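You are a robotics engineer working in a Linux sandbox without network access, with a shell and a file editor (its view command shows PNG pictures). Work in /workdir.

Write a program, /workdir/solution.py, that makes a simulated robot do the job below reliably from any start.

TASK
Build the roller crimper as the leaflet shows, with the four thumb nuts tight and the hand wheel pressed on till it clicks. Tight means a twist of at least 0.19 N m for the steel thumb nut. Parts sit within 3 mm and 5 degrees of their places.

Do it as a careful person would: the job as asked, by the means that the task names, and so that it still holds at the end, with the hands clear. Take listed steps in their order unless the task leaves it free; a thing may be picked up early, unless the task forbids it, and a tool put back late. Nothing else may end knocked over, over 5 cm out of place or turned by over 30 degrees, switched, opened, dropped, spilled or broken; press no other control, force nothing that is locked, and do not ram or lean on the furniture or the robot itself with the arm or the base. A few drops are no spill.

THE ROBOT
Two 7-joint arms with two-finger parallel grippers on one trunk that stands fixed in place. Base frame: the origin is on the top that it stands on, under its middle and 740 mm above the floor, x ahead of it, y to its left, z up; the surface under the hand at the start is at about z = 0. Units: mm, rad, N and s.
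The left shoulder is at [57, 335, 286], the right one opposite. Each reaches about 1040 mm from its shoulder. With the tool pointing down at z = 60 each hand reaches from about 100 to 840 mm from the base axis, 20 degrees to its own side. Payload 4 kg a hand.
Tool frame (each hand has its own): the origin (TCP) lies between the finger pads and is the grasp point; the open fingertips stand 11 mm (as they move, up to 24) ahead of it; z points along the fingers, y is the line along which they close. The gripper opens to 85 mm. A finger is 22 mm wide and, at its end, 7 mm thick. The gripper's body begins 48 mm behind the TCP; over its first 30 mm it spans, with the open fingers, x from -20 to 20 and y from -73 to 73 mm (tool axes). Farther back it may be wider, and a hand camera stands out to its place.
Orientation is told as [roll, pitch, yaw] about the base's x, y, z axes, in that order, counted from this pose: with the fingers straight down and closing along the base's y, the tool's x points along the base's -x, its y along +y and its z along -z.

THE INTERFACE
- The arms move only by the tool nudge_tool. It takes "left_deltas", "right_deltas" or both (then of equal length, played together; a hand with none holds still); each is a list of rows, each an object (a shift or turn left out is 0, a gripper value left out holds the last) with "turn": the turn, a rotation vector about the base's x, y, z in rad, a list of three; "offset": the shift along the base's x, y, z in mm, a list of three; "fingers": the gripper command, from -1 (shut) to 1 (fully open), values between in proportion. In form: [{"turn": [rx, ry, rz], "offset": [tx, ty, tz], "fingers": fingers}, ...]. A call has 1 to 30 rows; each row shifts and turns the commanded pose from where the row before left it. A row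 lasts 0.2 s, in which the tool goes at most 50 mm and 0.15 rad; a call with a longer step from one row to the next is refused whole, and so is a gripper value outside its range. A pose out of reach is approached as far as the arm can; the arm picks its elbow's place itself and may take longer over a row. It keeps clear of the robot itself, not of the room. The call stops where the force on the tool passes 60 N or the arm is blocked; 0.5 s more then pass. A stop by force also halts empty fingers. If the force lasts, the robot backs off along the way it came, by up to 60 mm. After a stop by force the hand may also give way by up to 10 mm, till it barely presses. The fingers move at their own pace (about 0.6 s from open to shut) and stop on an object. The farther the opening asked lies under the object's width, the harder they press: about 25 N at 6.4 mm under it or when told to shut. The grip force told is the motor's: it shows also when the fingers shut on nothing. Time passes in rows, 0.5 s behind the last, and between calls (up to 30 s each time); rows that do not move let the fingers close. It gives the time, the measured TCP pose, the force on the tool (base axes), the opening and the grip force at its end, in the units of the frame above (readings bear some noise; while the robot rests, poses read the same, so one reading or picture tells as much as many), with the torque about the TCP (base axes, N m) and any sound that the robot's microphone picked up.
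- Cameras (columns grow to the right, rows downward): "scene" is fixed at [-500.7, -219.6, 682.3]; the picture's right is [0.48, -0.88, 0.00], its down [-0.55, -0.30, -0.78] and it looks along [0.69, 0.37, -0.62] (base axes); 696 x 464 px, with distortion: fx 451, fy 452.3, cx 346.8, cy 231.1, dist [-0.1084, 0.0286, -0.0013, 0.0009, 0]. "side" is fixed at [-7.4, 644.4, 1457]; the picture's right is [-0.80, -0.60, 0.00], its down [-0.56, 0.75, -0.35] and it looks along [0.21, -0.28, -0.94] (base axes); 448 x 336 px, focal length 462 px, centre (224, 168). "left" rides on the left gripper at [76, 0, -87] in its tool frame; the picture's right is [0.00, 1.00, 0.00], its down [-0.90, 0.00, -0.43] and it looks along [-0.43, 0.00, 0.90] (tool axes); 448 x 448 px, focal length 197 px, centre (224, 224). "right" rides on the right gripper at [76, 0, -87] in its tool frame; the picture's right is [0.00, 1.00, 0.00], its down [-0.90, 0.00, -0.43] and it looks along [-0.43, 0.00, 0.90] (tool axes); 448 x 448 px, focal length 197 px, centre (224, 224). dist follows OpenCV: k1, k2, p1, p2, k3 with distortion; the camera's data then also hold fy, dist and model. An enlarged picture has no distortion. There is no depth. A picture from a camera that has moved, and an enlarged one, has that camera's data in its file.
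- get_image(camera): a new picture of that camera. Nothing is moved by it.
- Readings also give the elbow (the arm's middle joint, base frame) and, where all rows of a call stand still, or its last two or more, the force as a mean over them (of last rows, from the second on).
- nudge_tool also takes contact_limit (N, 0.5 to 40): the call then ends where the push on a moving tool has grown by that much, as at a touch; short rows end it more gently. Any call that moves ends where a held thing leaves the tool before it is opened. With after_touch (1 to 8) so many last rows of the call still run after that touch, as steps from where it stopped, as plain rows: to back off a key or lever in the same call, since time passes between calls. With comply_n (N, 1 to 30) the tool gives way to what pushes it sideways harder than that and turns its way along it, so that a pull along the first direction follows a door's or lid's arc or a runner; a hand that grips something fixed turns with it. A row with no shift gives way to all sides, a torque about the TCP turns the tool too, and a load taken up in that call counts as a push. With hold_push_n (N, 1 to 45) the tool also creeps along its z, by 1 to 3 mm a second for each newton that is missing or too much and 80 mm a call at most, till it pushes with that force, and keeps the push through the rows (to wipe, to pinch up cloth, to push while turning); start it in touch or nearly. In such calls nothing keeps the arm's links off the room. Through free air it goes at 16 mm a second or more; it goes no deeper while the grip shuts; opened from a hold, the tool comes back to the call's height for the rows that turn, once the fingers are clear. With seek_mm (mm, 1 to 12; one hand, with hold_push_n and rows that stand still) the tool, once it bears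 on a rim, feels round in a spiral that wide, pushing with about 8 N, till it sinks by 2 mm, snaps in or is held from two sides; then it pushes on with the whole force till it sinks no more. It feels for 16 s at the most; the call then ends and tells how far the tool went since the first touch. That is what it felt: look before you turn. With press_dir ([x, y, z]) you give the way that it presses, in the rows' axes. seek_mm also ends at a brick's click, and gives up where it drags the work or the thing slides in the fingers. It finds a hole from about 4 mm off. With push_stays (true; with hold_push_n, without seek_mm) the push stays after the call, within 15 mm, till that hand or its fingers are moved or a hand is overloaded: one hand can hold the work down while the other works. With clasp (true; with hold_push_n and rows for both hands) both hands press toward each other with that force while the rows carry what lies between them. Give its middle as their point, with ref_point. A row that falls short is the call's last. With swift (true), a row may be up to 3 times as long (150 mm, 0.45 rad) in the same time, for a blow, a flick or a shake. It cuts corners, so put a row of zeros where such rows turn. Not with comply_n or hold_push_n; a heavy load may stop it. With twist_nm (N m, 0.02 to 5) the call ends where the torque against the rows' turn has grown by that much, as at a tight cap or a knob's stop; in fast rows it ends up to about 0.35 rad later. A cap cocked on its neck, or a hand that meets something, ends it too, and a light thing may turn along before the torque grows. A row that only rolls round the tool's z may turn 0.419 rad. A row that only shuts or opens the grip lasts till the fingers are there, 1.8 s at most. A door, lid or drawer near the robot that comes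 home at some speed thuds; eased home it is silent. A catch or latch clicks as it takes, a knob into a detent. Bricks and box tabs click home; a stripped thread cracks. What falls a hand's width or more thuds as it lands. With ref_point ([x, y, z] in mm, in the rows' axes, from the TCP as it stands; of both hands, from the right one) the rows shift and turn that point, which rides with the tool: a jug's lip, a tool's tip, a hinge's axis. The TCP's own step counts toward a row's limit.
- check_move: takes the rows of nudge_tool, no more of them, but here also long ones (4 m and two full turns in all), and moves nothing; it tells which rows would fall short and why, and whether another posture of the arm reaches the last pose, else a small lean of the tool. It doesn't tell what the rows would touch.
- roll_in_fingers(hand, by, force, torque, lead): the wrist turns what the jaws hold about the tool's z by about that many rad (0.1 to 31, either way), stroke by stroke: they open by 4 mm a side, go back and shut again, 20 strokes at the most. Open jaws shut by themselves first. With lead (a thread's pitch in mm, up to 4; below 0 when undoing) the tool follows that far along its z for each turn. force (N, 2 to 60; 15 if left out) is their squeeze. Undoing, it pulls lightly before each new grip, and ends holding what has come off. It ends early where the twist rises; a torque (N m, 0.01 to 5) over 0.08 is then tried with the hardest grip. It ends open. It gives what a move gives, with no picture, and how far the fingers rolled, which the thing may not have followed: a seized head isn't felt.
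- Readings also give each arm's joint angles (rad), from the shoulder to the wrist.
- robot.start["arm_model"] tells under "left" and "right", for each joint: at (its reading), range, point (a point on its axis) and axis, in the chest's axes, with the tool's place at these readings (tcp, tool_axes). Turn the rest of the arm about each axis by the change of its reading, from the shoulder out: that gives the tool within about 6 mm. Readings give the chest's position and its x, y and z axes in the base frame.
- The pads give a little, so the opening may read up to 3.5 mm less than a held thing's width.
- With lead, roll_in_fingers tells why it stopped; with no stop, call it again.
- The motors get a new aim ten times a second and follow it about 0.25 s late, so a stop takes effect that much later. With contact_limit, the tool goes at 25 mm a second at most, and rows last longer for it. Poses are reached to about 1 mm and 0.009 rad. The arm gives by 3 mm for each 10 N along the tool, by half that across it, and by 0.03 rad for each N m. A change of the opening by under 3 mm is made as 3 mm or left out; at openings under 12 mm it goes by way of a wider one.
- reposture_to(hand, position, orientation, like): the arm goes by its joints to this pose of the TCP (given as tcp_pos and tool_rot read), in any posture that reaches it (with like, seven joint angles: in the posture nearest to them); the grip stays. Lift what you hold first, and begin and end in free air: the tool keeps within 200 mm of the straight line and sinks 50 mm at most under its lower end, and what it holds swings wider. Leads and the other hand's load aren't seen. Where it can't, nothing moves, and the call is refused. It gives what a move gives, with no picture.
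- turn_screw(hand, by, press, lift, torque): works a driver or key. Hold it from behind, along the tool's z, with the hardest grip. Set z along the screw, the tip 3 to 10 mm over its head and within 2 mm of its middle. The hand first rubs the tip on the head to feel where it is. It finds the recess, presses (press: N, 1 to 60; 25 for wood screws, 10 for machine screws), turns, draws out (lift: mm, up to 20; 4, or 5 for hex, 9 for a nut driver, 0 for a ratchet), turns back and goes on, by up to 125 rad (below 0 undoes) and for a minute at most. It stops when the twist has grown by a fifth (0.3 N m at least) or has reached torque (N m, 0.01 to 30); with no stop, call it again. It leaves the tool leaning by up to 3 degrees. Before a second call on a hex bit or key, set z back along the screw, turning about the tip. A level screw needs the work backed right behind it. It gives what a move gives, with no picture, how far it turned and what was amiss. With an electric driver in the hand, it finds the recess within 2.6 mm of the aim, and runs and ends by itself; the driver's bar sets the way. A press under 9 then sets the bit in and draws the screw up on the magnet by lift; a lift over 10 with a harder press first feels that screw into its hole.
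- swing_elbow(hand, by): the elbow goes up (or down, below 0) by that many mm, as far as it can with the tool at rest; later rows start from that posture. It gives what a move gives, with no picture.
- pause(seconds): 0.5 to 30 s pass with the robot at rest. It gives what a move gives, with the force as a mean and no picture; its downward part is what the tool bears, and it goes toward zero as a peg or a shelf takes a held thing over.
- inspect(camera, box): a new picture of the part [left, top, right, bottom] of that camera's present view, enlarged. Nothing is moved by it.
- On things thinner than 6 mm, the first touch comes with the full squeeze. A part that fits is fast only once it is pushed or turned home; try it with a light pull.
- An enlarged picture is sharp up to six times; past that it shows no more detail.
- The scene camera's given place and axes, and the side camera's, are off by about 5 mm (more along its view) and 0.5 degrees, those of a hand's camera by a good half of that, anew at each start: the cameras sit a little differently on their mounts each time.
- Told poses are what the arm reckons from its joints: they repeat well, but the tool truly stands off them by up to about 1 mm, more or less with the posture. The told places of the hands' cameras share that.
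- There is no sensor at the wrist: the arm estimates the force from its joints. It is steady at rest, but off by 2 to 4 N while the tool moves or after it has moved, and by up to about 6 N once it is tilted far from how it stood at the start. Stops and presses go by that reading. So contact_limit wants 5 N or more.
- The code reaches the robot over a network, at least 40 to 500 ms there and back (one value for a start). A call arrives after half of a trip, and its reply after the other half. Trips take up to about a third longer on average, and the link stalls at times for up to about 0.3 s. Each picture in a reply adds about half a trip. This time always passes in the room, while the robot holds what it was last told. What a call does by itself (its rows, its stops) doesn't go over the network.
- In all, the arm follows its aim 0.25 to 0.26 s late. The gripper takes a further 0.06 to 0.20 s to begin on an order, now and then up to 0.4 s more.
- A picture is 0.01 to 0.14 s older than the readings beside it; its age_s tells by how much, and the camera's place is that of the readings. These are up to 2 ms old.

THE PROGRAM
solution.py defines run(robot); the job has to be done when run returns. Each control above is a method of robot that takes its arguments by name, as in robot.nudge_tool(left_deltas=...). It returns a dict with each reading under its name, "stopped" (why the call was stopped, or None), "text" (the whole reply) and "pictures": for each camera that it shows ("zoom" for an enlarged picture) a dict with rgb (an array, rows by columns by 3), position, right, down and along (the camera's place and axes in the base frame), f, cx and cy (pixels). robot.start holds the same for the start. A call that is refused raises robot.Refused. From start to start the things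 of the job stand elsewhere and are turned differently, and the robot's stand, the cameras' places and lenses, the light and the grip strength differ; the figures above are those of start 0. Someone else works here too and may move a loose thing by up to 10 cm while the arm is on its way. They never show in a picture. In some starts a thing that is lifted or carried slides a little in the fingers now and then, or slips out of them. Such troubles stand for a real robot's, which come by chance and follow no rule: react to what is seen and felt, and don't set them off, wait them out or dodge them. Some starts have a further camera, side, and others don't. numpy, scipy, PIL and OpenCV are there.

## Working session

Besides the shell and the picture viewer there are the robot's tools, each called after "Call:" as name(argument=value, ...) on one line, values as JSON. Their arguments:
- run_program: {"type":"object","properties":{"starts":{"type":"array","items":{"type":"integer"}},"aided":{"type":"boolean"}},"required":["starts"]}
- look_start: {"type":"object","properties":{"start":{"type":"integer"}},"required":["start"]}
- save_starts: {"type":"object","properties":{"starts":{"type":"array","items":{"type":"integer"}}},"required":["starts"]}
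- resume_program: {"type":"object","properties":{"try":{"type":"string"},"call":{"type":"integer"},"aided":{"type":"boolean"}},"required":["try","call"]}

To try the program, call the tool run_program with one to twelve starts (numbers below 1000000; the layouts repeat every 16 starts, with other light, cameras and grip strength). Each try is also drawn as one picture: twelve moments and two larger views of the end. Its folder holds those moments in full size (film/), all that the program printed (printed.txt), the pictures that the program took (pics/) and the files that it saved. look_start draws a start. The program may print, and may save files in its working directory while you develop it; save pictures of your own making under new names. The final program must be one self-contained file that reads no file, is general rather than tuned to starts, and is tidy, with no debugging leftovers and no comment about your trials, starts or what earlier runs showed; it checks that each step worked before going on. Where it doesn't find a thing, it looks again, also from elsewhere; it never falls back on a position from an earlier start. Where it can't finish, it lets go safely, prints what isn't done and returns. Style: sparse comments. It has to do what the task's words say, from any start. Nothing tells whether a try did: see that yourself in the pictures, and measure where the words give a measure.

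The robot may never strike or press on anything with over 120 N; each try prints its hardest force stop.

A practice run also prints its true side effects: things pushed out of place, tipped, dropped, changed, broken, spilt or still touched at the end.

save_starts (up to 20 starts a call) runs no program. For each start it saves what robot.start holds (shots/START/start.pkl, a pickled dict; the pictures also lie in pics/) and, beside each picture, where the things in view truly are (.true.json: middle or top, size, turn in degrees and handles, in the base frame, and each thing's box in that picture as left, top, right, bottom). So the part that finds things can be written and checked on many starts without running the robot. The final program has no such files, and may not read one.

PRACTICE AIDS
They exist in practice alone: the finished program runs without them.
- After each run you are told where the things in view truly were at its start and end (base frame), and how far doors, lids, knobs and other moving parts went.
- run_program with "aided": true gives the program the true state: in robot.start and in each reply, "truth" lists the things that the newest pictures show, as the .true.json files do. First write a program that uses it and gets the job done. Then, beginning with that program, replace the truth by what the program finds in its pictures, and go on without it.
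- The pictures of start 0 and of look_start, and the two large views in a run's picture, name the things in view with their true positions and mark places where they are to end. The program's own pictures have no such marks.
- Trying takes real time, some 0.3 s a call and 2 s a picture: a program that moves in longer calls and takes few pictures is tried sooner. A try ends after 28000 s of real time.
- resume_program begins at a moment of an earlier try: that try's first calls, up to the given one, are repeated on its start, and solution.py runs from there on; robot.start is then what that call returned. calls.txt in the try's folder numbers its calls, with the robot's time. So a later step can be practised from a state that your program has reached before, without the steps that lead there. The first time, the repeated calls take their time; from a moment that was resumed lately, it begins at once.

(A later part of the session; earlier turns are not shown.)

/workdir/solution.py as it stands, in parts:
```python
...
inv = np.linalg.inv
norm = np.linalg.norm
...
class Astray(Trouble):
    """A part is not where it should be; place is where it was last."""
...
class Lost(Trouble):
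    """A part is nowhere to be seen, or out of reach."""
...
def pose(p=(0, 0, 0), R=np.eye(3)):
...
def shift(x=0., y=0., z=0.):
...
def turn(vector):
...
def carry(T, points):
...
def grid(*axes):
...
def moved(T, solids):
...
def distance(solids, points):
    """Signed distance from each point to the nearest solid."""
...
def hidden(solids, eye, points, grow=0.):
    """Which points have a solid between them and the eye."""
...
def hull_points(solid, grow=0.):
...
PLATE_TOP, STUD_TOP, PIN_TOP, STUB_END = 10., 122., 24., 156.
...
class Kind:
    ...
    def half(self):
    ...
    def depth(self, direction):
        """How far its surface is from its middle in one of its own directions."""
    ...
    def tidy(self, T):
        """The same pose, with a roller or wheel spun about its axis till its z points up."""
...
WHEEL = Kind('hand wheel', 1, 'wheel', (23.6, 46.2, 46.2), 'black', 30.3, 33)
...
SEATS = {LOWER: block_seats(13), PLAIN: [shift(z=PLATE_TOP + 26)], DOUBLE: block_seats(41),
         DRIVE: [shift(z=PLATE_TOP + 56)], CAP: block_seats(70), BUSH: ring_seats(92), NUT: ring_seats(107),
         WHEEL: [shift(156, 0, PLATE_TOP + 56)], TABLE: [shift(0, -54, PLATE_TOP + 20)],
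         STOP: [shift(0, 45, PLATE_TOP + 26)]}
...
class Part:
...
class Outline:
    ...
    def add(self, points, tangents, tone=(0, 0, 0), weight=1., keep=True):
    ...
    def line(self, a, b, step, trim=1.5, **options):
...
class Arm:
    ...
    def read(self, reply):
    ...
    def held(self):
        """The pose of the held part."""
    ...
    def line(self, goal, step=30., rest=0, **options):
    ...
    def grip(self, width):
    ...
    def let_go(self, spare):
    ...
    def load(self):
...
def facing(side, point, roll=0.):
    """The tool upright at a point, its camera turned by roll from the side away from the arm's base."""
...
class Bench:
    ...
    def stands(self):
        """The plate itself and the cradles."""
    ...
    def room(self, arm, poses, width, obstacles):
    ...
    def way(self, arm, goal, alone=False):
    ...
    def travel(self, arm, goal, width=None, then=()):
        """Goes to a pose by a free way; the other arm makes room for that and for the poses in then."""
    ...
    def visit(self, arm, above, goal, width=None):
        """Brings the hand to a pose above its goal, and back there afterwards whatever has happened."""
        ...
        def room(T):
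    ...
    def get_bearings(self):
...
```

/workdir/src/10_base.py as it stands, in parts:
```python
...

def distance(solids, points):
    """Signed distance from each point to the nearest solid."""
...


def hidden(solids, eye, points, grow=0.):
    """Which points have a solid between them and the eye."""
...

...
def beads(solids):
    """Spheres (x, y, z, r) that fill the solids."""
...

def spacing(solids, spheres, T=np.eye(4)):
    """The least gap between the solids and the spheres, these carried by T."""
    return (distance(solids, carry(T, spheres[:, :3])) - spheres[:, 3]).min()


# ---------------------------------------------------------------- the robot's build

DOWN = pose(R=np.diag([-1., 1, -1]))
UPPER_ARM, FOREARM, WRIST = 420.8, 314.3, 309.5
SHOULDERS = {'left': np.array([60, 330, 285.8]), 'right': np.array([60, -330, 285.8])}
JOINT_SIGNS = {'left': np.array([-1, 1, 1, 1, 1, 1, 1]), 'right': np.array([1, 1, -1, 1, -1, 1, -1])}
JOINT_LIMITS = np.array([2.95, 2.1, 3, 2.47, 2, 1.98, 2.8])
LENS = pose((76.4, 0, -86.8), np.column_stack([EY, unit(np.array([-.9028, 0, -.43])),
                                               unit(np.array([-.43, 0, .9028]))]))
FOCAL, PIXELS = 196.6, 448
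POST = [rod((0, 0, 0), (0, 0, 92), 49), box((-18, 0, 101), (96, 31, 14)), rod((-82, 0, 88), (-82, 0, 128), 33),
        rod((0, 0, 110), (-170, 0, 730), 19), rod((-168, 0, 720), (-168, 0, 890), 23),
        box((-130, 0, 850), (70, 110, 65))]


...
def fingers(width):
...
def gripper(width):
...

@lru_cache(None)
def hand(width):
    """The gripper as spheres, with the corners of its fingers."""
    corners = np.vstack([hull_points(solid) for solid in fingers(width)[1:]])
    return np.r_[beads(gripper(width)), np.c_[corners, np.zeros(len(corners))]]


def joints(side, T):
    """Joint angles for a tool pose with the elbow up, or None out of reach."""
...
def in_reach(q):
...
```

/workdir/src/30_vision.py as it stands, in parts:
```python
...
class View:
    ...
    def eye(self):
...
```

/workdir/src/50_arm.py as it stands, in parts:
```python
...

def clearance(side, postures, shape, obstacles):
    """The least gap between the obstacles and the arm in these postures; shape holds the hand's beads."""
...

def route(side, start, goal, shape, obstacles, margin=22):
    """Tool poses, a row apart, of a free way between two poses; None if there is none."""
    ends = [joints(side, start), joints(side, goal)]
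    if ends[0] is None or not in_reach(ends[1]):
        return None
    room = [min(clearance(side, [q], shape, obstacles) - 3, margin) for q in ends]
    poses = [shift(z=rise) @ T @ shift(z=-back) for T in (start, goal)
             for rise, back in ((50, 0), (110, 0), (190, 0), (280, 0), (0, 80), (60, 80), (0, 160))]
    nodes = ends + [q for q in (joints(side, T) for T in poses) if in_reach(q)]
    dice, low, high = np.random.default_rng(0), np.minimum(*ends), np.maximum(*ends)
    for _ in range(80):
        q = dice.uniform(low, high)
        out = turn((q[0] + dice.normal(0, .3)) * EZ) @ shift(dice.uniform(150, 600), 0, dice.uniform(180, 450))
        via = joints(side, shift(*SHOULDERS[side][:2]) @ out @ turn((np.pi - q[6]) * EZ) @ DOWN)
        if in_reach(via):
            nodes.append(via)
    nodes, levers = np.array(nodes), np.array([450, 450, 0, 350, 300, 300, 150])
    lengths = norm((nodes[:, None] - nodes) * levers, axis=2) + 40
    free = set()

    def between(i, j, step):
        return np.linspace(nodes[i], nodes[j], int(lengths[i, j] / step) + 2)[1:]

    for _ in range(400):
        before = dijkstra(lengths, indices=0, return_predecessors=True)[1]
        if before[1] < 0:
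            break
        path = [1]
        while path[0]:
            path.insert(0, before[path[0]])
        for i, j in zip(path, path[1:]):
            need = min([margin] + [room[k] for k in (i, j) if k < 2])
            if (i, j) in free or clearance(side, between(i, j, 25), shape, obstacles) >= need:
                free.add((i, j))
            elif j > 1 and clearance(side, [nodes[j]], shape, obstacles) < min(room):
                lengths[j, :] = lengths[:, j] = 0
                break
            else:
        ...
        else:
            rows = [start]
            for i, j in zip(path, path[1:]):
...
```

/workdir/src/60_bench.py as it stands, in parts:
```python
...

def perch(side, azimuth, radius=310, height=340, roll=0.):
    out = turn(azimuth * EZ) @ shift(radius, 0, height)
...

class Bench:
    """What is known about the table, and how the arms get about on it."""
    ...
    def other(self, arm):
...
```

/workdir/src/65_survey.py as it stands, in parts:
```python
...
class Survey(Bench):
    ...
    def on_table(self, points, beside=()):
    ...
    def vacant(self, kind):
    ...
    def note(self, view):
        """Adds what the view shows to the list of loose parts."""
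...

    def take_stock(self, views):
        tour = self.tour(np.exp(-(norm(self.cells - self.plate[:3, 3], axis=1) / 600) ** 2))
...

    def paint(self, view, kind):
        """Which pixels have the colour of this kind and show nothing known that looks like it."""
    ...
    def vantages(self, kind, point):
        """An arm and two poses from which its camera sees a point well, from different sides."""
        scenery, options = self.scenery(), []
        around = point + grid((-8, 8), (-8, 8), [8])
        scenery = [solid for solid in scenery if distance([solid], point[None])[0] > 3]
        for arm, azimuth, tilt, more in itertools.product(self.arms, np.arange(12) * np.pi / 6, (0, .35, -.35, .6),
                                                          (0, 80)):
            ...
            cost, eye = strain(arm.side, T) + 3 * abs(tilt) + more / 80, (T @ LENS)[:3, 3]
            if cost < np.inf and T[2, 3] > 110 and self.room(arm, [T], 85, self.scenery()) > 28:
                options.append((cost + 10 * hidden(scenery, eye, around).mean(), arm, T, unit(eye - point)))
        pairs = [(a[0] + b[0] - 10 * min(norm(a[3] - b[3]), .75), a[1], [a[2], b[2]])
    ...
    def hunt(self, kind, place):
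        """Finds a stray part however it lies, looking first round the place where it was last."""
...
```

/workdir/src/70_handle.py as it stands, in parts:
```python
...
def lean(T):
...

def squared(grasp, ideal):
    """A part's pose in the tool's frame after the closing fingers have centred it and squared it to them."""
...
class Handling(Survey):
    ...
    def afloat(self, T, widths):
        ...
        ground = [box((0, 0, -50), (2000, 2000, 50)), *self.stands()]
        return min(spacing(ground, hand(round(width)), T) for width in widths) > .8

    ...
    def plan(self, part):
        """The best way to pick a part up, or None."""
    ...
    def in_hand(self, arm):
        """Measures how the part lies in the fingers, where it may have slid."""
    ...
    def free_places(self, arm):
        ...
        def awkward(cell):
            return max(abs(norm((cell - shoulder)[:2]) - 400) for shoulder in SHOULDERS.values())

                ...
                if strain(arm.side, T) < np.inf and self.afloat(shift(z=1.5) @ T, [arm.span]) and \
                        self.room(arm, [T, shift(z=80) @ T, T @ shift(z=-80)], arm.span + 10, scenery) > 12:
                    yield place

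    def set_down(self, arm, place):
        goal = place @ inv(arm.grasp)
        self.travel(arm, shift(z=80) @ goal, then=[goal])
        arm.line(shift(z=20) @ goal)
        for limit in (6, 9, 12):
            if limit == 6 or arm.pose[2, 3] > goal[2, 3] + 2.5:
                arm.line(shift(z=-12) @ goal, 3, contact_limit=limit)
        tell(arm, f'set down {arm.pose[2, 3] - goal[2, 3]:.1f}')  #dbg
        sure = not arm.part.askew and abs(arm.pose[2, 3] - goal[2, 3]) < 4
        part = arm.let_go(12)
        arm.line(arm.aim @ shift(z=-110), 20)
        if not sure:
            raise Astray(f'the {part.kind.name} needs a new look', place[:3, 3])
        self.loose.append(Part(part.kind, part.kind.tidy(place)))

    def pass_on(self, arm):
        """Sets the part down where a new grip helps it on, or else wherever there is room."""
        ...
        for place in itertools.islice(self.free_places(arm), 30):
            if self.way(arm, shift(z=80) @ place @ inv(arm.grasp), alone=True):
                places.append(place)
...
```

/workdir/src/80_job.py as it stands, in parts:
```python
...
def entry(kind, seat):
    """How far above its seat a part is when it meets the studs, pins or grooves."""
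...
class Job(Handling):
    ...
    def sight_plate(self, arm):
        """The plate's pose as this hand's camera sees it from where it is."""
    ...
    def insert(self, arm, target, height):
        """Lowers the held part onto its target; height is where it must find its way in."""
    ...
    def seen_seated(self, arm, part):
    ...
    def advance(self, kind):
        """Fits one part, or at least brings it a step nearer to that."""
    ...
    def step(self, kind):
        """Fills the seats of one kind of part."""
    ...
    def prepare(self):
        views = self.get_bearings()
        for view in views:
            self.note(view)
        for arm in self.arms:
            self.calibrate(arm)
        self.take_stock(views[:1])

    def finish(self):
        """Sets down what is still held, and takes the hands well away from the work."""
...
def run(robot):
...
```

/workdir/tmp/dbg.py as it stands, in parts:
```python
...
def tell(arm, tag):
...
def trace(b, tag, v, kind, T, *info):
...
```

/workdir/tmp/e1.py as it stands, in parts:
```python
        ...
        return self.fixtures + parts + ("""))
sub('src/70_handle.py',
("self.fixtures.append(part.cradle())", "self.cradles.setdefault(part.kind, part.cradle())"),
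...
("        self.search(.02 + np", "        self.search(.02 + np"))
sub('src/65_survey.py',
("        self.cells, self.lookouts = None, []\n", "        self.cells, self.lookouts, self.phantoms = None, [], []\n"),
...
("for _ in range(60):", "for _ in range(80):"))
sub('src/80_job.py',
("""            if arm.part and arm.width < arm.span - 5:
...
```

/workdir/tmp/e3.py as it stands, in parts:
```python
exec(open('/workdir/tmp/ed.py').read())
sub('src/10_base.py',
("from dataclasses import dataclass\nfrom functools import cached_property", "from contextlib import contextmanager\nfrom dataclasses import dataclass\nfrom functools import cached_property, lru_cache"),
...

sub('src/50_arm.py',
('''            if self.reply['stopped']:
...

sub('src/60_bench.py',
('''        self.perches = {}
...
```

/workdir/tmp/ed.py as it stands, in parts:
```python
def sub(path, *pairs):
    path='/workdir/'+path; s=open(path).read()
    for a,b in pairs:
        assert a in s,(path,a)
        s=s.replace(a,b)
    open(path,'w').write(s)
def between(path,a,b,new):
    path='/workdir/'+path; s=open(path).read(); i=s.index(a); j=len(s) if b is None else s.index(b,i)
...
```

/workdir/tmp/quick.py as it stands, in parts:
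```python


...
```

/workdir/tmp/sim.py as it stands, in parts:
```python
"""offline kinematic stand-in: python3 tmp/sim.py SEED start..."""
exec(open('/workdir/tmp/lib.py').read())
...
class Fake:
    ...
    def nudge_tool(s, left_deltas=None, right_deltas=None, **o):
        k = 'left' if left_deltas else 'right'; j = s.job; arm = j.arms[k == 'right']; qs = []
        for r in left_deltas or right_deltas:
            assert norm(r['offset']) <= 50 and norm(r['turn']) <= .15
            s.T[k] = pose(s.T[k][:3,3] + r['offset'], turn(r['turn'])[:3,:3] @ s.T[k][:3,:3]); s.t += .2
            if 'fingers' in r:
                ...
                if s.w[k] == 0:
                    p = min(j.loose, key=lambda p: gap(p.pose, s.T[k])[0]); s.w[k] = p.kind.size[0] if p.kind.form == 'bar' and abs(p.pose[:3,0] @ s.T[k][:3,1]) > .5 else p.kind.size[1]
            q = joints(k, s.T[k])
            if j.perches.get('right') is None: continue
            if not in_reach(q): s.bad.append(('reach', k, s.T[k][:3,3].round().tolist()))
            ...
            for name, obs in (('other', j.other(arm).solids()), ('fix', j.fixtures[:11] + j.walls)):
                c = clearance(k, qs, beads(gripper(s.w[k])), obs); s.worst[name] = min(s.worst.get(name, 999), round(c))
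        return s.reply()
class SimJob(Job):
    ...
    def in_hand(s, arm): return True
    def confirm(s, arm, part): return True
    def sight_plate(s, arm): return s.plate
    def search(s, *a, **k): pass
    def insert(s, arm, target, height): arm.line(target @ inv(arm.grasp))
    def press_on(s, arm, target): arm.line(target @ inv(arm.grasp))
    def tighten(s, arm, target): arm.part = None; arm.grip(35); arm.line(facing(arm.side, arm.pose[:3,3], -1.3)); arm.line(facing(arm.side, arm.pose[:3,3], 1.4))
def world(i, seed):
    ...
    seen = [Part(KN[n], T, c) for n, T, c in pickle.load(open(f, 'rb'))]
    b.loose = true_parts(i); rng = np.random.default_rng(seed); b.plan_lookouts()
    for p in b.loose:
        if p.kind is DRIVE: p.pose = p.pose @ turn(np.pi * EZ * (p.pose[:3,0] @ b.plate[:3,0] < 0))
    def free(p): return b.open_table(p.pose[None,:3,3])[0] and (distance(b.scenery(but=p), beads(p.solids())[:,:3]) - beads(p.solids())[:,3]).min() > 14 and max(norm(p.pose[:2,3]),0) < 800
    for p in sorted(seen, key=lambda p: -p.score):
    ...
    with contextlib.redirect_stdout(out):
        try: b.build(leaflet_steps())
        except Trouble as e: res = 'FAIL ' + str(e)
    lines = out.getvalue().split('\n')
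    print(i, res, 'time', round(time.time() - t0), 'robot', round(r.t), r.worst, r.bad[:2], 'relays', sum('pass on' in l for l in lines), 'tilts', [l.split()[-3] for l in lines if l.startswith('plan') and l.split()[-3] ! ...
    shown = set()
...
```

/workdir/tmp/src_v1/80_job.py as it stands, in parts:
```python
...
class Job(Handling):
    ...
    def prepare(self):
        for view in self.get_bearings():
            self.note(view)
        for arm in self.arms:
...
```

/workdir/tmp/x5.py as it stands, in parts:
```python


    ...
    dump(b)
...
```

```bash
cd /workdir && python3 - <<'EOF'
exec(open('/workdir/tmp/ed.py').read())
between('src/65_survey.py', '    def take_stock(', '    def paint(', '''    def take_stock(self):
        """Looks round until every part has been seen well."""
        tour = self.tour(np.exp(-(norm(self.cells - self.plate[:3, 3], axis=1) / 600) ** 2))
        while sum(part.score > .7 for part in self.loose) < sum(kind.count for kind in SEATS):
            view = next(tour, None)
            if view is None:
                break
            self.note(view)
            trace(self, 'stock', view, None, None, [p.kind.name[:5] for p in self.loose if p.score <= .7], len(self.loose))  #dbg

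''')
sub('src/65_survey.py', ('''        scenery, options = self.scenery(), []
        around = point + grid((-8, 8), (-8, 8), [8])
        scenery = [solid for solid in scenery if distance([solid], point[None])[0] > 3]
''', '''        scenery, around, options = self.scenery(), point + grid((-8, 8), (-8, 8), [8]), []
        blind = [solid for solid in scenery if distance([solid], point[None])[0] > 3]
'''), ("self.room(arm, [T], 85, self.scenery()) > 28", "self.room(arm, [T], 85, scenery) > 28"), ("10 * hidden(scenery, eye", "10 * hidden(blind, eye"))
sub('src/80_job.py', ('''        views = self.get_bearings()
        for view in views:
''', '''        for view in self.get_bearings():
'''), ("self.take_stock(views[:1])", "self.take_stock()"))
between('src/70_handle.py', '    def set_down(', '    def pass_on(', '''    def set_down(self, arm, place):
        goal = place @ inv(arm.grasp)
        with self.visit(arm, over(goal), goal):
            arm.line(shift(z=20) @ goal)
            for limit in (6, 9, 12):
                if arm.pose[2, 3] > goal[2, 3] + 2.5:
                    arm.line(shift(z=-12) @ goal, 3, contact_limit=limit)
            tell(arm, f'set down {arm.pose[2, 3] - goal[2, 3]:.1f}')  #dbg
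            sure = not arm.part.askew and abs(arm.pose[2, 3] - goal[2, 3]) < 4
            part = arm.let_go(12)
        if not sure:
            raise Astray(f'the {part.kind.name} needs a new look', place[:3, 3])
        self.loose.append(Part(part.kind, part.kind.tidy(place)))

''')
sub('src/70_handle.py',
("[T, shift(z=80) @ T, T @ shift(z=-80)]", "[T, over(T)]"),
("self.way(arm, shift(z=80) @ place @ inv(arm.grasp), alone=True)", "self.way(arm, over(place @ inv(arm.grasp)), alone=True)"),
('''def squared(''', '''def over(T):
    return shift(z=20) @ T @ shift(z=-100)


def squared('''))
open('tmp/drop.py','w').write('''

_deliver = Job.deliver
def _dropping(self, arm, seat, spin):
    kind = arm.part.kind
    done = self.__dict__.setdefault('done', set(DONE))
    rng = np.random.default_rng(int(abs(self.robot.start['left_tcp_pos'][0] * 10)) + list(SEATS).index(kind) + SEED)
    if kind.name in done or rng.random() > CHANCE:
        return _deliver(self, arm, seat, spin)
    done.add(kind.name)
    mode = rng.choice(MODES)
    T = arm.aim
    if mode == 'plate':
        p = carry(self.plate, (rng.uniform(-130, 130), rng.uniform(-70, 70), 200 + kind.half[2]))
        self.travel(arm, facing(arm.side, p, rng.uniform(-1, 1)))
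    elif mode == 'seat':
        goal = self.plate @ seat @ spin @ inv(arm.grasp)
        self.travel(arm, shift(z=STUD_TOP + 28 - seat[2, 3] + kind.half[2]) @ goal)
        if kind is not WHEEL:
            self.in_hand(arm)
            goal = self.sight_plate(arm) @ seat @ spin @ inv(arm.grasp)
            arm.line(shift(*rng.normal(0, .7, 2), entry(kind, seat) + rng.uniform(3, 20)) @ goal)
    else:
        arm.line(shift(z=25) @ arm.aim)
    if mode != 'seat':
        T = arm.aim @ turn(np.r_[rng.uniform(-.6, .6), rng.uniform(-.7, .7) if kind.size[0] < 100 else rng.uniform(-.25, .25), 0])
        if self.room(arm, [T], 60, self.scenery()) > 10: arm.line(T)
    print('HARNESS lets go', kind.name, mode, arm.held[:3, 3])
    arm.let_go(14)
    raise Astray('let go ' + kind.name + ' ' + mode, arm.held[:3, 3])
Job.deliver = _dropping
DONE, SEED, CHANCE, MODES = (), 0, .5, ['lift', 'lift', 'plate', 'seat']
''')
EOF
cat > tmp/undef.py <<'EOF'
import ast,builtins,sys
t=ast.parse(open('/workdir/solution.py').read())
defined=set(dir(builtins)); used={}; attrs=set(); funcs={}
for n in ast.walk(t):
    if isinstance(n,(ast.FunctionDef,ast.ClassDef)): defined.add(n.name); funcs[n.name]=n.lineno
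    elif isinstance(n,ast.arg): defined.add(n.arg)
    elif isinstance(n,ast.alias): defined.add((n.asname or n.name).split('.')[0]); funcs[(n.asname or n.name).split('.')[0]]=0
    elif isinstance(n,ast.ExceptHandler) and n.name: defined.add(n.name)
    elif isinstance(n,ast.Name):
        if isinstance(n.ctx,ast.Load): used.setdefault(n.id,n.lineno)
        else: defined.add(n.id); funcs.setdefault(n.id,n.lineno)
    elif isinstance(n,ast.Attribute): attrs.add(n.attr)
print('undefined',{k:v for k,v in used.items() if k not in defined})
print('unused',{k:v for k,v in funcs.items() if k not in used and k not in attrs})
EOF
./build.sh tmp/dbg.py tmp/x5.py tmp/quick.py tmp/drop.py; python3 tmp/undef.py
python3 - <<'EOF'
exec(open('/workdir/tmp/ed.py').read())
sub('tmp/sim.py',
("def confirm(s, arm, part)", "def seen_seated(s, arm, part)"),
("    def search(s, *a, **k): pass\n", "    def hunt(s, *a, **k): raise Lost('x')\n"),
("def tighten(s, arm, target): arm.part = None; arm.grip(35); arm.line", "def tighten(s, arm, target, rise): arm.line"),
("; b.plan_lookouts()", ""),
("b.open_table(p.pose[None,:3,3])[0] and (distance(b.scenery(but=p),", "b.on_table(p.pose[None,:3,3])[0] and (distance(b.scenery(but=p) + b.stands()[:1],"),
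("try: b.build(leaflet_steps())", "try: [b.step(k) for k in SEATS]; b.finish()"),
("s.w[k] = p.kind.size[0] if p.kind.form == 'bar' and abs(p.pose[:3,0] @ s.T[k][:3,1]) > .5 else p.kind.size[1]", "s.w[k] = 2 * p.kind.depth(s.T[k][:3,1] @ p.pose[:3,:3])"),
("if j.perches.get('right') is None: continue", "if not j.perches['right']: continue"),
("[l.split()[-3] for l in lines if l.startswith('plan') and l.split()[-3] != '0.0']", "[l.split(']')[1].split()[1] for l in lines if l.startswith('plan') and l.split(']')[1].split()[1] != '0.0']"),
("        for r in left_deltas or right_deltas:\n", "        for r in left_deltas or right_deltas:\n            if arm.part and 'contact_limit' in o and min(hull_points(q)[:,2].min() for q in moved(s.T[k], arm.load())) < .5: return dict(s.reply(), stopped='touch')\n"))
EOF
(python3 tmp/sim.py 0 0 8 > tmp/s1.txt 2>&1 &  python3 tmp/sim.py 0 3 2 > tmp/s2.txt 2>&1; wait); cat tmp/s1.txt tmp/s2.txt
```

```text
2012 solution.py
undefined {}
unused {'heading': 62, 'run': 1975, 'restore': 1948, 'time': 0, '__getattr__': 1957, '_': 1055}
Still running in the background as job /tmp/bash_jobs.1000/7bc4b1b9619d (pid 4649).
```

```bash
cd /workdir && cat tmp/s1.txt tmp/s2.txt; ps aux | grep sim.py | head; which py-spy
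```

```text
0 FAIL the lower bearing block could not be fitted time 145 robot 48 {'other': 109, 'fix': 13} [] relays 1 tilts ['0.4']
3 FAIL the feed table could not be fitted time 297 robot 521 {'other': 15, 'fix': 5} [] relays 2 tilts ['0.1', '0.1', '0.4', '0.4', '0.1', '0.3']
agent     4685  0.0  0.0   4320  2584 ?        S    04:36   0:00 grep sim.pywhich: no py-spy in (/usr/local/sbin:/usr/local/bin:/usr/sbin:/usr/bin:/sbin:/bin)
```

```bash
cd /workdir && pkill -f tmp/sim.py; cat > tmp/p3.py <<'EOF'
__name__='x'
exec(open('/workdir/tmp/sim.py').read())
import cProfile,pstats
r,b=world(int(sys.argv[1]),0)
kind=[k for k in SEATS if sys.argv[2] in k.name][0]
def go():
    for p in b.loose:
        if p.kind is kind:
            t=time.time(); pl=b.plan(p); print(p.pose[:3,3], pl and (pl.cost,pl.arm.side,pl.useful,pl.opening,lean(pl.tool),pl.back), time.time()-t)
cProfile.run('go()','/tmp/prof'); pstats.Stats('/tmp/prof').sort_stats('cumtime').print_stats(14)
EOF
timeout 200 python3 tmp/p3.py 0 lower | cut -c1-170; timeout 200 python3 tmp/p3.py 3 feed | cut -c1-170
```

```text
[84. 67. 13.] (np.float64(7.4149676249380825), 'right', False, np.float64(32.0), np.float64(0.39999999999999997), array([34.66,  0.61, 82.  ])) 0.5187358856201172
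[ 289. -310.   13.] (np.float64(0.2902056906175689), 'left', True, np.float64(32.0), np.float64(0.0), array([-0., -0., 82.])) 0.03180670738220215
Sat Dec 26 04:37:08 2026    /tmp/prof

         252551 function calls (252509 primitive calls) in 0.551 seconds

   Ordered by: cumulative time
   List reduced from 213 to 14 due to restriction <14>

   ncalls  tottime  percall  cumtime  percall filename:lineno(function)
        1    0.000    0.000    0.551    0.551 {built-in method builtins.exec}
        1    0.000    0.000    0.551    0.551 <string>:1(<module>)
        1    0.000    0.000    0.551    0.551 /workdir/tmp/p3.py:6(go)
        2    0.002    0.001    0.550    0.275 <string>:1542(plan)
      162    0.001    0.000    0.411    0.003 <string>:1155(room)
      161    0.007    0.000    0.368    0.002 <string>:1034(clearance)
       62    0.001    0.000    0.367    0.006 <string>:1520(approach)
      360    0.001    0.000    0.351    0.001 <string>:171(spacing)
      396    0.347    0.001    0.348    0.001 <string>:115(distance)
       16    0.001    0.000    0.156    0.010 <string>:1506(delivery)
  292/262    0.000    0.000    0.045    0.000 {built-in method builtins.min}
      723    0.013    0.000    0.041    0.000 <string>:227(joints)
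     4632    0.004    0.000    0.039    0.000 <string>:50(turn)
      444    0.008    0.000    0.038    0.000 <string>:245(chain)


[211. 633.  20.] (np.float64(1.4096654143961467), 'left', True, np.float64(50.0), np.float64(0.10000000000000056), array([ 12.52,   0.66, 125.  ])) 0.13762426376342773
Sat Dec 26 04:37:12 2026    /tmp/prof

         87179 function calls (87158 primitive calls) in 0.138 seconds

   Ordered by: cumulative time
   List reduced from 213 to 14 due to restriction <14>

   ncalls  tottime  percall  cumtime  percall filename:lineno(function)
        1    0.000    0.000    0.138    0.138 {built-in method builtins.exec}
        1    0.000    0.000    0.138    0.138 <string>:1(<module>)
        1    0.000    0.000    0.138    0.138 /workdir/tmp/p3.py:6(go)
        1    0.001    0.001    0.138    0.138 <string>:1542(plan)
        6    0.000    0.000    0.092    0.015 <string>:1520(approach)
       29    0.000    0.000    0.089    0.003 <string>:1155(room)
       96    0.000    0.000    0.076    0.001 <string>:171(spacing)
      108    0.076    0.001    0.076    0.001 <string>:115(distance)
       29    0.002    0.000    0.075    0.003 <string>:1034(clearance)
        6    0.000    0.000    0.033    0.005 <string>:1506(delivery)
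    99/84    0.000    0.000    0.017    0.000 {built-in method builtins.min}
       48    0.000    0.000    0.013    0.000 <string>:1531(<genexpr>)
      139    0.000    0.000    0.013    0.000 <string>:389(solids)
        7    0.000    0.000    0.013    0.002 <string>:1131(scenery)
```

```bash
cd /workdir && cat > tmp/p4.py <<'EOF'
__name__='x'
exec(open('/workdir/tmp/sim.py').read())
import cProfile,pstats
r,b=world(int(sys.argv[1]),0)
def go():
    for k in SEATS:
        for _ in range(6):
            if b.vacant(k):
                t=time.time()
                try: b.advance(k)
                except Trouble as e: print('TROUBLE',repr(e))
                print('  t',round(time.time()-t,1),flush=True)
        if sys.argv[2] in k.name: break
cProfile.run('go()','/tmp/prof'); pstats.Stats('/tmp/prof').sort_stats('cumtime').print_stats(16)
EOF
timeout 300 python3 tmp/p4.py 0 lower | cut -c1-170
```

```text
plan lower bearing block left [ 289. -310.   13.] 0.29 0.0 32.0 True [-0. -0. 82.]
  t 4.7
plan lower bearing block right [84. 67. 13.] 7.41 0.4 32.0 False [35.  1. 82.]
pass on [-267.95  -19.44   13.  ] [0. 0. 1.]
  t 34.6
plan lower bearing block right [-268.  -19.   13.] 0.33 0.0 32.0 True [-0. -0. 82.]
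TROUBLE Trouble('the right arm finds no free way')
  t 7.1
TROUBLE Trouble('the right arm finds no free way')
  t 6.9
TROUBLE Trouble('the right arm finds no free way')
  t 6.8
TROUBLE Trouble('the right arm finds no free way')
  t 6.8
Sat Dec 26 04:38:31 2026    /tmp/prof

         19501106 function calls (19497478 primitive calls) in 66.919 seconds

   Ordered by: cumulative time
   List reduced from 376 to 16 due to restriction <16>

   ncalls  tottime  percall  cumtime  percall filename:lineno(function)
        1    0.000    0.000   66.919   66.919 {built-in method builtins.exec}
        1    0.000    0.000   66.919   66.919 <string>:1(<module>)
        1    0.000    0.000   66.919   66.919 /workdir/tmp/p4.py:5(go)
        6    0.000    0.000   66.917   11.153 <string>:1864(advance)
       18    0.001    0.000   64.129    3.563 <string>:1161(way)
       18    0.436    0.024   64.052    3.558 <string>:1045(route)
     7621    1.242    0.000   62.846    0.008 <string>:1034(clearance)
       20    0.000    0.000   51.050    2.553 {built-in method builtins.next}
       14    0.000    0.000   51.050    3.646 <string>:1181(visit)
        9    0.001    0.000   51.000    5.667 <string>:1171(travel)
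     8467    0.091    0.000   49.559    0.006 <string>:171(spacing)
     9181   49.174    0.005   49.220    0.005 <string>:115(distance)
        1    0.000    0.000   30.483   30.483 <string>:1694(pass_on)
        5    0.000    0.000   27.754    5.551 <string>:1839(deliver)
        1    0.000    0.000   15.891   15.891 <string>:1680(set_down)
```

```bash
cd /workdir && python3 - <<'EOF'
exec(open('/workdir/tmp/ed.py').read())
between('src/10_base.py', 'def distance(', 'def hidden(', '''def depths(local, half, radius):
    """Signed distances to a solid of points in its own frame."""
    x, y, z = np.moveaxis(np.abs(local) - half, -1, 0)
    x, y = x + radius, y + radius
    side = np.sqrt(np.maximum(x, 0) ** 2 + np.maximum(y, 0) ** 2) + np.minimum(np.maximum(x, y), 0) - radius
    return np.sqrt(np.maximum(side, 0) ** 2 + np.maximum(z, 0) ** 2) + np.minimum(np.maximum(side, z), 0)


def distance(solids, points):
    """Signed distance from each point to the nearest solid."""
    return np.min([depths((points - T[:3, 3]) @ T[:3, :3], half, radius) for T, half, radius in solids], 0)


''')
between('src/10_base.py', 'def spacing(', '# ---------------------------------------------------------------- the robot', '''def spacing(solids, spheres, T=np.eye(4)):
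    """The least gap between the solids and the spheres, these carried by T."""
    frames, halves, radii = (np.array(column) for column in zip(*solids))
    points, sizes = carry(T, spheres[:, :3]), spheres[:, 3]
    middle = points.mean(0)
    bounds = depths(np.einsum('ni,nij->nj', middle - frames[:, :3, 3], frames[:, :3, :3]), halves, radii)
    bounds -= (norm(points - middle, axis=1) + sizes).max()
    low, high = (points - sizes[:, None]).min(0), (points + sizes[:, None]).max(0)
    outside = np.abs(frames[:, :3, 3] - (low + high) / 2) - (high - low) / 2 - \\
        np.einsum('nij,nj->ni', np.abs(frames[:, :3, :3]), halves)
    bounds, least = np.maximum(bounds, outside.max(1)), np.inf
    for i in np.argsort(bounds):
        if bounds[i] >= least:
            break
        least = min(least, (depths((points - frames[i, :3, 3]) @ frames[i, :3, :3], halves[i], radii[i]) - sizes).min())
    return least


''')
between('src/50_arm.py', 'def route(', '            rows = [start]', '''def route(side, start, goal, shape, obstacles, margin=22):
    """Tool poses, a row apart, of a free way between two poses; None if there is none."""
    ends = [joints(side, start), joints(side, goal)]
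    if ends[0] is None or not in_reach(ends[1]):
        return None
    room = [min(clearance(side, [q], shape, obstacles) - 3, margin) for q in ends]
    poses = [shift(z=rise) @ T @ shift(z=-back) for T in (start, goal)
             for rise, back in ((50, 0), (110, 0), (190, 0), (280, 0), (0, 80), (60, 80), (0, 160))]
    dice, low, high = np.random.default_rng(0), np.minimum(*ends), np.maximum(*ends)
    for radius in np.r_[dice.uniform(150, 600, 70), dice.uniform(130, 230, 30)]:
        q = dice.uniform(low, high)
        poses.append(perch(side, q[0] + dice.normal(0, .3), radius, dice.uniform(180, 450), dice.normal(0, .3) - q[6]))
    vias = [q for q in (joints(side, T) for T in poses) if in_reach(q)]
    nodes = np.array(ends + [q for q in vias if clearance(side, [q], shape, obstacles) >= margin])
    lengths = norm((nodes[:, None] - nodes) * [450, 450, 0, 350, 300, 300, 150], axis=2) + 40
    free = set()

    def between(i, j, step):
        return np.linspace(nodes[i], nodes[j], int(lengths[i, j] / step) + 2)[1:]

    for _ in range(1500):
        before = dijkstra(lengths, indices=0, return_predecessors=True)[1]
        if before[1] < 0:
            break
        path = [1]
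        while path[0]:
            path.insert(0, before[path[0]])
        for i, j in zip(path, path[1:]):
            need, postures = min([margin] + [room[k] for k in (i, j) if k < 2]), between(i, j, 25)
            middle_first = sorted(range(len(postures)), key=lambda k: (k + 1) % 6 * 99 + abs(k - len(postures) / 2))
            if (i, j) in free or all(clearance(side, [postures[k]], shape, obstacles) >= need for k in middle_first):
                free.add((i, j))
            else:
                lengths[i, j] = lengths[j, i] = 0
                break
        else:
''')
s=open('src/60_bench.py').read(); i=s.index('def perch('); j=s.index('class Bench')
moved=s[i:j]; open('src/60_bench.py','w').write(s[:i]+s[j:])
sub('src/50_arm.py', ('def clearance(', moved+'def clearance('))
sub('src/70_handle.py', ("            return max(abs(norm((cell - shoulder)[:2]) - 400) for shoulder in SHOULDERS.values())",
"            reach = max(abs(norm((cell - shoulder)[:2]) - 430) for shoulder in SHOULDERS.values())\n            return reach + .6 * norm(cell - self.plate[:3, 3])"))
EOF
timeout 400 python3 tmp/p4.py 0 lower | cut -c1-170
```

```text
plan lower bearing block left [ 289. -310.   13.] 0.29 0.0 32.0 True [-0. -0. 82.]
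  t 1.5
plan lower bearing block right [84. 67. 13.] 7.41 0.4 32.0 False [35.  1. 82.]
pass on [275.34 255.25  13.  ] [0. 0. 1.]
  t 1.5
plan lower bearing block right [275. 255.  13.] 0.53 0.0 32.0 True [-0. -0. 82.]
  t 0.7
Sat Dec 26 04:39:16 2026    /tmp/prof

         3804877 function calls (3804021 primitive calls) in 3.678 seconds

   Ordered by: cumulative time
   List reduced from 391 to 16 due to restriction <16>

   ncalls  tottime  percall  cumtime  percall filename:lineno(function)
        1    0.000    0.000    3.678    3.678 {built-in method builtins.exec}
        1    0.000    0.000    3.677    3.677 <string>:1(<module>)
        1    0.000    0.000    3.677    3.677 /workdir/tmp/p4.py:5(go)
        3    0.000    0.000    3.676    1.225 <string>:1874(advance)
       15    0.000    0.000    2.553    0.170 {built-in method builtins.next}
       12    0.000    0.000    2.553    0.213 <string>:1190(visit)
        6    0.001    0.000    2.500    0.417 <string>:1180(travel)
        3    0.000    0.000    2.422    0.807 <string>:1638(fetch)
       16    0.001    0.000    2.305    0.144 <string>:1170(way)
     4082    0.077    0.000    2.283    0.001 <string>:1059(clearance)
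       16    0.038    0.002    2.239    0.140 <string>:1070(route)
     4491    0.294    0.000    1.550    0.000 <string>:172(spacing)
    35646    0.707    0.000    0.967    0.000 <string>:115(depths)
      658    0.001    0.000    0.892    0.001 {built-in method builtins.all}
     2230    0.002    0.000    0.889    0.000 <string>:1100(<genexpr>)
```

```bash
cd /workdir && (timeout 560 python3 tmp/sim.py 0 0 8 1 4 5 6 7 9 > tmp/s1.txt 2>&1 &  timeout 560 python3 tmp/sim.py 0 3 2 10 11 12 13 14 15 > tmp/s2.txt 2>&1; wait); cat tmp/s1.txt tmp/s2.txt
```

```text
0 FAIL the feed table could not be fitted time 195 robot 513 {'other': 19, 'fix': 12} [] relays 2 tilts ['0.4', '0.2', '0.1', '0.4', '0.3', '0.2', '0.8', '0.1']
8 FAIL the feed table could not be fitted time 97 robot 509 {'other': 18, 'fix': 9} [] relays 1 tilts ['0.3', '0.2', '0.2', '0.6', '0.2', '0.2', '0.2', '0.3', '0.3', '0.1', '0.1']
1 FAIL the feed table could not be fitted time 223 robot 445 {'other': 58, 'fix': 19} [] relays 0 tilts ['0.2', '0.4', '0.1', '0.1']
3 FAIL the feed table could not be fitted time 50 robot 519 {'other': 15, 'fix': 5} [] relays 2 tilts ['0.1', '0.1', '0.4', '0.4', '0.1', '0.3']
2 FAIL the feed table could not be fitted time 268 robot 460 {'other': 6, 'fix': 19} [] relays 0 tilts ['0.1', '0.2', '0.1', '0.1']
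10 FAIL the feed table could not be fitted time 122 robot 456 {'other': 57, 'fix': 20} [] relays 1 tilts ['0.2', '0.1', '0.4', '0.1']
```

```bash
cd /workdir && timeout 400 python3 tmp/p4.py 3 feed | cut -c1-170 | grep -A40 "plan hand"
```

```text
plan hand wheel right [ 293. -217.   30.] 2.75 0.3 60.2 True [-3. 25. 82.]
  t 1.2
plan feed table left [211. 633.  20.] 6.21 0.0 50.0 False [ -0.  -0. 125.]
  t 3.3
plan feed table left [ 146. -130.   20.] 6.04 0.0 50.0 False [ -0.  -0. 125.]
  t 2.6
plan feed table left [ 146. -130.   20.] 6.04 0.0 50.0 False [ -0.  -0. 125.]
  t 2.6
plan feed table left [ 146. -130.   20.] 6.04 0.0 50.0 False [ -0.  -0. 125.]
  t 2.7
plan feed table left [ 146. -130.   20.] 6.04 0.0 50.0 False [ -0.  -0. 125.]
  t 2.6
plan feed table left [ 146. -130.   20.] 6.04 0.0 50.0 False [ -0.  -0. 125.]
  t 2.5
Sat Dec 26 04:49:33 2026    /tmp/prof

         43304576 function calls (43287961 primitive calls) in 37.139 seconds

   Ordered by: cumulative time
   List reduced from 397 to 16 due to restriction <16>

   ncalls  tottime  percall  cumtime  percall filename:lineno(function)
        1    0.000    0.000   37.139   37.139 {built-in method builtins.exec}
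        1    0.000    0.000   37.139   37.139 <string>:1(<module>)
        1    0.000    0.000   37.139   37.139 /workdir/tmp/p4.py:5(go)
       25    0.001    0.000   37.127    1.485 <string>:1874(advance)
       25    0.001    0.000   19.670    0.787 <string>:1638(fetch)
       54    0.098    0.002   18.854    0.349 <string>:1551(plan)
    30383    0.680    0.000   18.842    0.001 <string>:1059(clearance)
      125    0.000    0.000   14.217    0.114 {built-in method builtins.next}
      100    0.000    0.000   14.217    0.142 <string>:1190(visit)
       50    0.004    0.000   13.824    0.276 <string>:1180(travel)
    42385    2.655    0.000   13.536    0.000 <string>:172(spacing)
     2332    0.058    0.000   13.140    0.006 <string>:1529(approach)
      133    0.009    0.000   12.969    0.098 <string>:1170(way)
      133    0.237    0.002   12.456    0.094 <string>:1070(route)
        8    0.001    0.000   12.282    1.535 <string>:1704(pass_on)
```

```bash
cd /workdir && python3 - <<'EOF'
exec(open('/workdir/tmp/ed.py').read())
between('src/10_base.py', '@lru_cache(None)', 'def joints(', '''@lru_cache(None)
def hand(width, corners=False):
    """The gripper as spheres, and as points at the corners of its fingers."""
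    points = np.vstack([hull_points(solid) for solid in fingers(width)[1:]])
    return np.r_[beads(gripper(width)), np.c_[points, np.zeros(len(points))][:None if corners else 0]]


''')
sub('src/70_handle.py', ("hand(round(width)), T)", "hand(round(width), corners=True), T)"))
EOF
(timeout 560 python3 tmp/sim.py 0 0 8 1 4 5 6 7 9 > tmp/s1.txt 2>&1 &  timeout 560 python3 tmp/sim.py 0 3 2 10 11 12 13 14 15 > tmp/s2.txt 2>&1; wait); cat tmp/s1.txt tmp/s2.txt
```

```text
0 ok time 25 robot 352 {'other': 19, 'fix': 12} [] relays 2 tilts ['0.4', '0.2', '0.1', '0.4', '0.4', '0.2', '0.8', '0.1']
8 ok time 20 robot 367 {'other': 18, 'fix': 9} [] relays 1 tilts ['0.1', '0.3', '0.2', '0.2', '0.1', '0.6', '0.2', '0.2', '0.2', '0.3', '0.1', '0.1', '0.3']
1 ok time 12 robot 308 {'other': 69, 'fix': 19} [] relays 0 tilts ['0.2', '0.4', '0.1', '0.1']
4 ok time 12 robot 290 {'other': 7, 'fix': 13} [] relays 0 tilts ['0.2', '0.3']
5 ok time 12 robot 308 {'other': 27, 'fix': 15} [] relays 0 tilts ['0.1']
6 ok time 16 robot 308 {'other': 0, 'fix': 5} [] relays 0 tilts ['0.6', '0.4', '0.1']
7 ok time 14 robot 327 {'other': 13, 'fix': 14} [] relays 1 tilts ['0.4', '0.1', '0.1', '0.1', '0.1', '0.1']
9 ok time 12 robot 312 {'other': 20, 'fix': 21} [] relays 1 tilts ['0.2', '0.1', '0.2', '0.1', '0.1']
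3 ok time 19 robot 397 {'other': 15, 'fix': 5} [] relays 3 tilts ['0.1', '0.1', '0.2', '0.4', '0.1', '0.3', '0.1', '0.6']
2 ok time 12 robot 322 {'other': 24, 'fix': 19} [] relays 0 tilts ['0.1', '0.2', '0.1', '0.1']
10 ok time 12 robot 313 {'other': 57, 'fix': 16} [] relays 1 tilts ['0.1', '0.4', '0.1']
11 ok time 22 robot 310 {'other': 8, 'fix': 9} [] relays 1 tilts ['0.6', '0.1', '0.1', '0.2', '0.2', '0.2', '0.1', '0.1']
12 ok time 12 robot 296 {'other': 52, 'fix': 37} [] relays 0 tilts ['0.2', '0.1']
13 ok time 13 robot 293 {'other': 37, 'fix': 14} [] relays 1 tilts ['0.1', '0.1', '0.3', '0.1', '0.1']
14 ok time 12 robot 294 {'other': 96, 'fix': 13} [] relays 0 tilts ['0.2', '0.6', '0.3']
15 ok time 12 robot 311 {'other': 22, 'fix': 12} [] relays 1 tilts ['0.4', '0.3', '0.2', '0.1']
```

```bash
cd /workdir && python3 - <<'EOF'
exec(open('/workdir/tmp/ed.py').read())
sub('tmp/sim.py', ("s.worst[name] = min(s.worst.get(name, 999), round(c))", "s.worst[name] = min(s.worst.get(name, 999), round(c))\n                if c < 16 and name == 'other' and os.environ.get('V'): print(k, round(c), len(qs), [f.name for f in __import__('traceback').extract_stack()[-8:-2]], s.T[k][:3,3].round(), j.other(arm).pose[:3,3].round(), qs[-1].round(1), j.other(arm).q.round(1), file=sys.stderr)"))
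EOF
V=1 python3 tmp/sim.py 0 4 6 11 7 2>&1 | cut -c1-260
```

```text
left 7 11 ['advance', 'fetch', '__enter__', 'visit', 'travel', 'follow'] [ 165. -306.  109.] [ 327. -413.  340.] [-1.4  1.   0.   0.9  0.   1.2 -0.9] [-0.3 -0.1  0.   1.8  0.   1.4 -0. ]
left 7 2 ['<module>', 'step', 'advance', 'fetch', 'take', 'line'] [ 165. -306.   72.] [ 327. -413.  340.] [-1.4  1.   0.   1.   0.   1.2 -0.9] [-0.3 -0.1  0.   1.8  0.   1.4 -0. ]
left 7 12 ['<module>', 'step', 'advance', 'fetch', 'take', 'line'] [ 165. -306.   27.] [ 327. -413.  340.] [-1.4  1.1  0.   1.   0.   1.1 -0.9] [-0.3 -0.1  0.   1.8  0.   1.4 -0. ]
left 7 1 ['<module>', 'step', 'advance', 'fetch', 'take', 'grip'] [ 165. -306.   27.] [ 327. -413.  340.] [-1.4  1.1  0.   1.   0.   1.1 -0.9] [-0.3 -0.1  0.   1.8  0.   1.4 -0. ]
left 7 1 ['<module>', 'step', 'advance', 'fetch', 'take', 'line'] [ 165. -306.   31.] [ 327. -413.  340.] [-1.4  1.1  0.   1.   0.   1.1 -0.9] [-0.3 -0.1  0.   1.8  0.   1.4 -0. ]
left 7 4 ['step', 'advance', 'fetch', '__exit__', 'visit', 'line'] [ 165. -306.  109.] [ 327. -413.  340.] [-1.4  1.   0.   0.9  0.   1.2 -0.9] [-0.3 -0.1  0.   1.8  0.   1.4 -0. ]
4 ok time 11 robot 290 {'other': 7, 'fix': 13} [] relays 0 tilts ['0.2', '0.3']
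right 16 15 ['advance', 'fetch', '__enter__', 'visit', 'travel', 'follow'] [185. 238. 120.] [327. 413. 340.] [ 1.4  0.8  0.   1.3  0.   1.1 -0.9] [ 0.3 -0.1  0.   1.8  0.   1.4  0. ]
right 16 2 ['<module>', 'step', 'advance', 'fetch', 'take', 'line'] [185. 238.  83.] [327. 413. 340.] [ 1.4  0.9  0.   1.3  0.   1.  -0.9] [ 0.3 -0.1  0.   1.8  0.   1.4  0. ]
right 16 4 ['step', 'advance', 'fetch', '__exit__', 'visit', 'line'] [185. 238. 120.] [327. 413. 340.] [ 1.4  0.8  0.   1.3  0.   1.1 -0.9] [ 0.3 -0.1  0.   1.8  0.   1.4  0. ]
left 2 15 ['advance', 'fetch', '__enter__', 'visit', 'travel', 'follow'] [-86. -98. 126.] [-146. -141.  340.] [-1.7  0.9  0.   1.3 -0.3  1.5 -0.5] [ 2.4 -0.1  0.   1.8  0.   1.4  0. ]
left 14 2 ['<module>', 'step', 'advance', 'fetch', 'take', 'line'] [-99. -77.  89.] [-146. -141.  340.] [-1.7  0.9  0.   1.4 -0.4  1.4 -0.5] [ 2.4 -0.1  0.   1.8  0.   1.4  0. ]
left 2 4 ['step', 'advance', 'fetch', '__exit__', 'visit', 'line'] [-86. -98. 126.] [-146. -141.  340.] [-1.7  0.9  0.   1.3 -0.3  1.5 -0.5] [ 2.4 -0.1  0.   1.8  0.   1.4  0. ]
left 0 21 ['advance', 'deliver', '__enter__', 'visit', 'travel', 'follow'] [455. 213. 194.] [-146. -141.  340.] [-0.4  0.8  0.   1.3  0.2  1.7  0.3] [ 2.4 -0.1  0.   1.8  0.   1.4  0. ]
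6 ok time 16 robot 308 {'other': 0, 'fix': 5} [] relays 0 tilts ['0.6', '0.4', '0.1']
left 8 19 ['advance', 'fetch', '__enter__', 'visit', 'travel', 'follow'] [  66. -188.  108.] [ 520. -330.  340.] [-1.6  0.7  0.   1.5 -0.   0.9 -0.8] [-0.   0.4  0.   1.3 -0.   1.5 -0. ]
left 11 2 ['<module>', 'step', 'advance', 'fetch', 'take', 'line'] [  66. -188.   71.] [ 520. -330.  340.] [-1.6  0.7  0.   1.6 -0.   0.8 -0.8] [-0.   0.4  0.   1.3 -0.   1.5 -0. ]
left 8 4 ['step', 'advance', 'fetch', '__exit__', 'visit', 'line'] [  66. -188.  108.] [ 520. -330.  340.] [-1.6  0.7  0.   1.5  0.   0.9 -0.8] [-0.   0.4  0.   1.3 -0.   1.5 -0. ]
11 ok time 21 robot 310 {'other': 8, 'fix': 9} [] relays 1 tilts ['0.6', '0.1', '0.1', '0.2', '0.2', '0.2', '0.1', '0.1']
left 14 17 ['advance', 'fetch', '__enter__', 'visit', 'travel', 'follow'] [ 174. -328.  124.] [ 327. -413.  340.] [-1.4  1.   0.   0.8  0.   1.4 -0.5] [-0.3 -0.1  0.   1.8  0.   1.4 -0. ]
left 13 2 ['<module>', 'step', 'advance', 'fetch', 'take', 'line'] [ 174. -328.   87.] [ 327. -413.  340.] [-1.4  1.1  0.   0.8  0.   1.3 -0.5] [-0.3 -0.1  0.   1.8  0.   1.4 -0. ]
left 13 12 ['<module>', 'step', 'advance', 'fetch', 'take', 'line'] [ 174. -328.   42.] [ 327. -413.  340.] [-1.4  1.1  0.   0.9  0.   1.2 -0.5] [-0.3 -0.1  0.   1.8  0.   1.4 -0. ]
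left 13 1 ['<module>', 'step', 'advance', 'fetch', 'take', 'grip'] [ 174. -328.   42.] [ 327. -413.  340.] [-1.4  1.1  0.   0.9  0.   1.2 -0.5] [-0.3 -0.1  0.   1.8  0.   1.4 -0. ]
left 13 1 ['<module>', 'step', 'advance', 'fetch', 'take', 'line'] [ 174. -328.   46.] [ 327. -413.  340.] [-1.4  1.1  0.   0.8  0.   1.2 -0.5] [-0.3 -0.1  0.   1.8  0.   1.4 -0. ]
left 13 4 ['step', 'advance', 'fetch', '__exit__', 'visit', 'line'] [ 174. -328.  124.] [ 327. -413.  340.] [-1.4  1.   0.   0.8  0.   1.4 -0.5] [-0.3 -0.1  0.   1.8  0.   1.4 -0. ]
7 ok time 14 robot 327 {'other': 13, 'fix': 14} [] relays 1 tilts ['0.4', '0.1', '0.1', '0.1', '0.1', '0.1']
```

```bash
cd /workdir && cat > tmp/p5.py <<'EOF'
__name__='x'
exec(open('/workdir/tmp/sim.py').read())
r,b=world(6,0)
_p=Bench.park
def park(s,arm,busy):
    f=lambda T: clearance(arm.side,[joints(arm.side,T)],hand(85),busy)
    h=f(arm.pose); _p(s,arm,busy); h2=f(arm.pose)
    if h2<60: print('park',arm.side,round(h),round(h2),arm.pose[:3,3],'other',s.other(arm).pose[:3,3],sorted([round(f(T)) for T in s.perches[arm.side]])[-6:])
Bench.park=park
for k in SEATS: b.step(k)
EOF
python3 tmp/p5.py | cut -c1-200
```

```text
plan lower bearing block right [185. 238.  13.] 0.45 0.0 32.0 True [-0. -0. 82.]
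plan lower bearing block right [ 92. 139.  13.] 0.56 0.0 32.0 True [-0. -0. 82.]
plan plain roller left [479. 304.  23.] 0.43 0.0 44.5 True [  0.   0. 125.]
plan double bearing block left [158. -44.  15.] 0.26 0.0 32.0 True [-0. -0. 82.]
plan double bearing block left [ 106. -172.   15.] 0.52 0.0 32.0 True [-0. -0. 82.]
plan drive roller left [597. 274.  23.] 1.02 0.0 44.5 True [  0.   0. 125.]
plan bearing cap left [ 301. -257.   14.] 0.19 0.0 32.0 True [-0. -0. 82.]
plan bearing cap left [-118.  -45.   14.] 8.85 0.6 26.0 True [ 29. -48.  82.]
park right 2 2 [-146.47 -140.87  340.  ] other [281.25  42.24 191.75] [-42, -32, -22, -2, 0, 2]
park right -23 -23 [-146.47 -140.87  340.  ] other [-85.9  -98.43 125.72] [-76, -75, -68, -63, -34, -23]
plan spring bush left [ 255. -199.    8.] 0.02 0.0 30.0 True [-0. -0. 82.]
plan spring bush left [ 252. -288.    8.] 0.03 0.0 30.0 True [-0. -0. 82.]
plan spring bush left [275. -31.   8.] 0.07 0.0 30.0 True [-0. -0. 82.]
plan spring bush right [372. -20.   8.] 0.11 0.0 30.0 True [-0. -0. 82.]
plan thumb nut right [  4. 173.   7.] 0.01 0.0 39.0 True [-0. -0. 82.]
park left -43 13 [345.94 690.33 340.  ] other [432.76 235.13 177.28] [-33, -30, -27, -14, 1, 13]
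plan thumb nut left [ 246. -122.    7.] 0.04 0.0 39.0 True [-0. -0. 82.]
plan thumb nut left [ 83. -92.   7.] 0.1 0.0 39.0 True [-0. -0. 82.]
plan thumb nut right [-61.  80.   7.] 2.74 0.4 39.0 True [ 9. 33. 82.]
plan hand wheel left [  10. -116.   30.] 2.17 0.1 60.2 True [ 4.  7. 82.]
park right -96 57 [ 327.49 -247.25  340.  ] other [345.94 690.33 340.  ] [-49, -39, 13, 16, 56, 57]
plan feed table left [591. 371.  20.] 0.5 0.0 50.0 True [ -0.  -0. 125.]
plan depth stop left [724. 399.  26.] 0.51 0.0 32.0 True [ -0.  -0. 125.]
```

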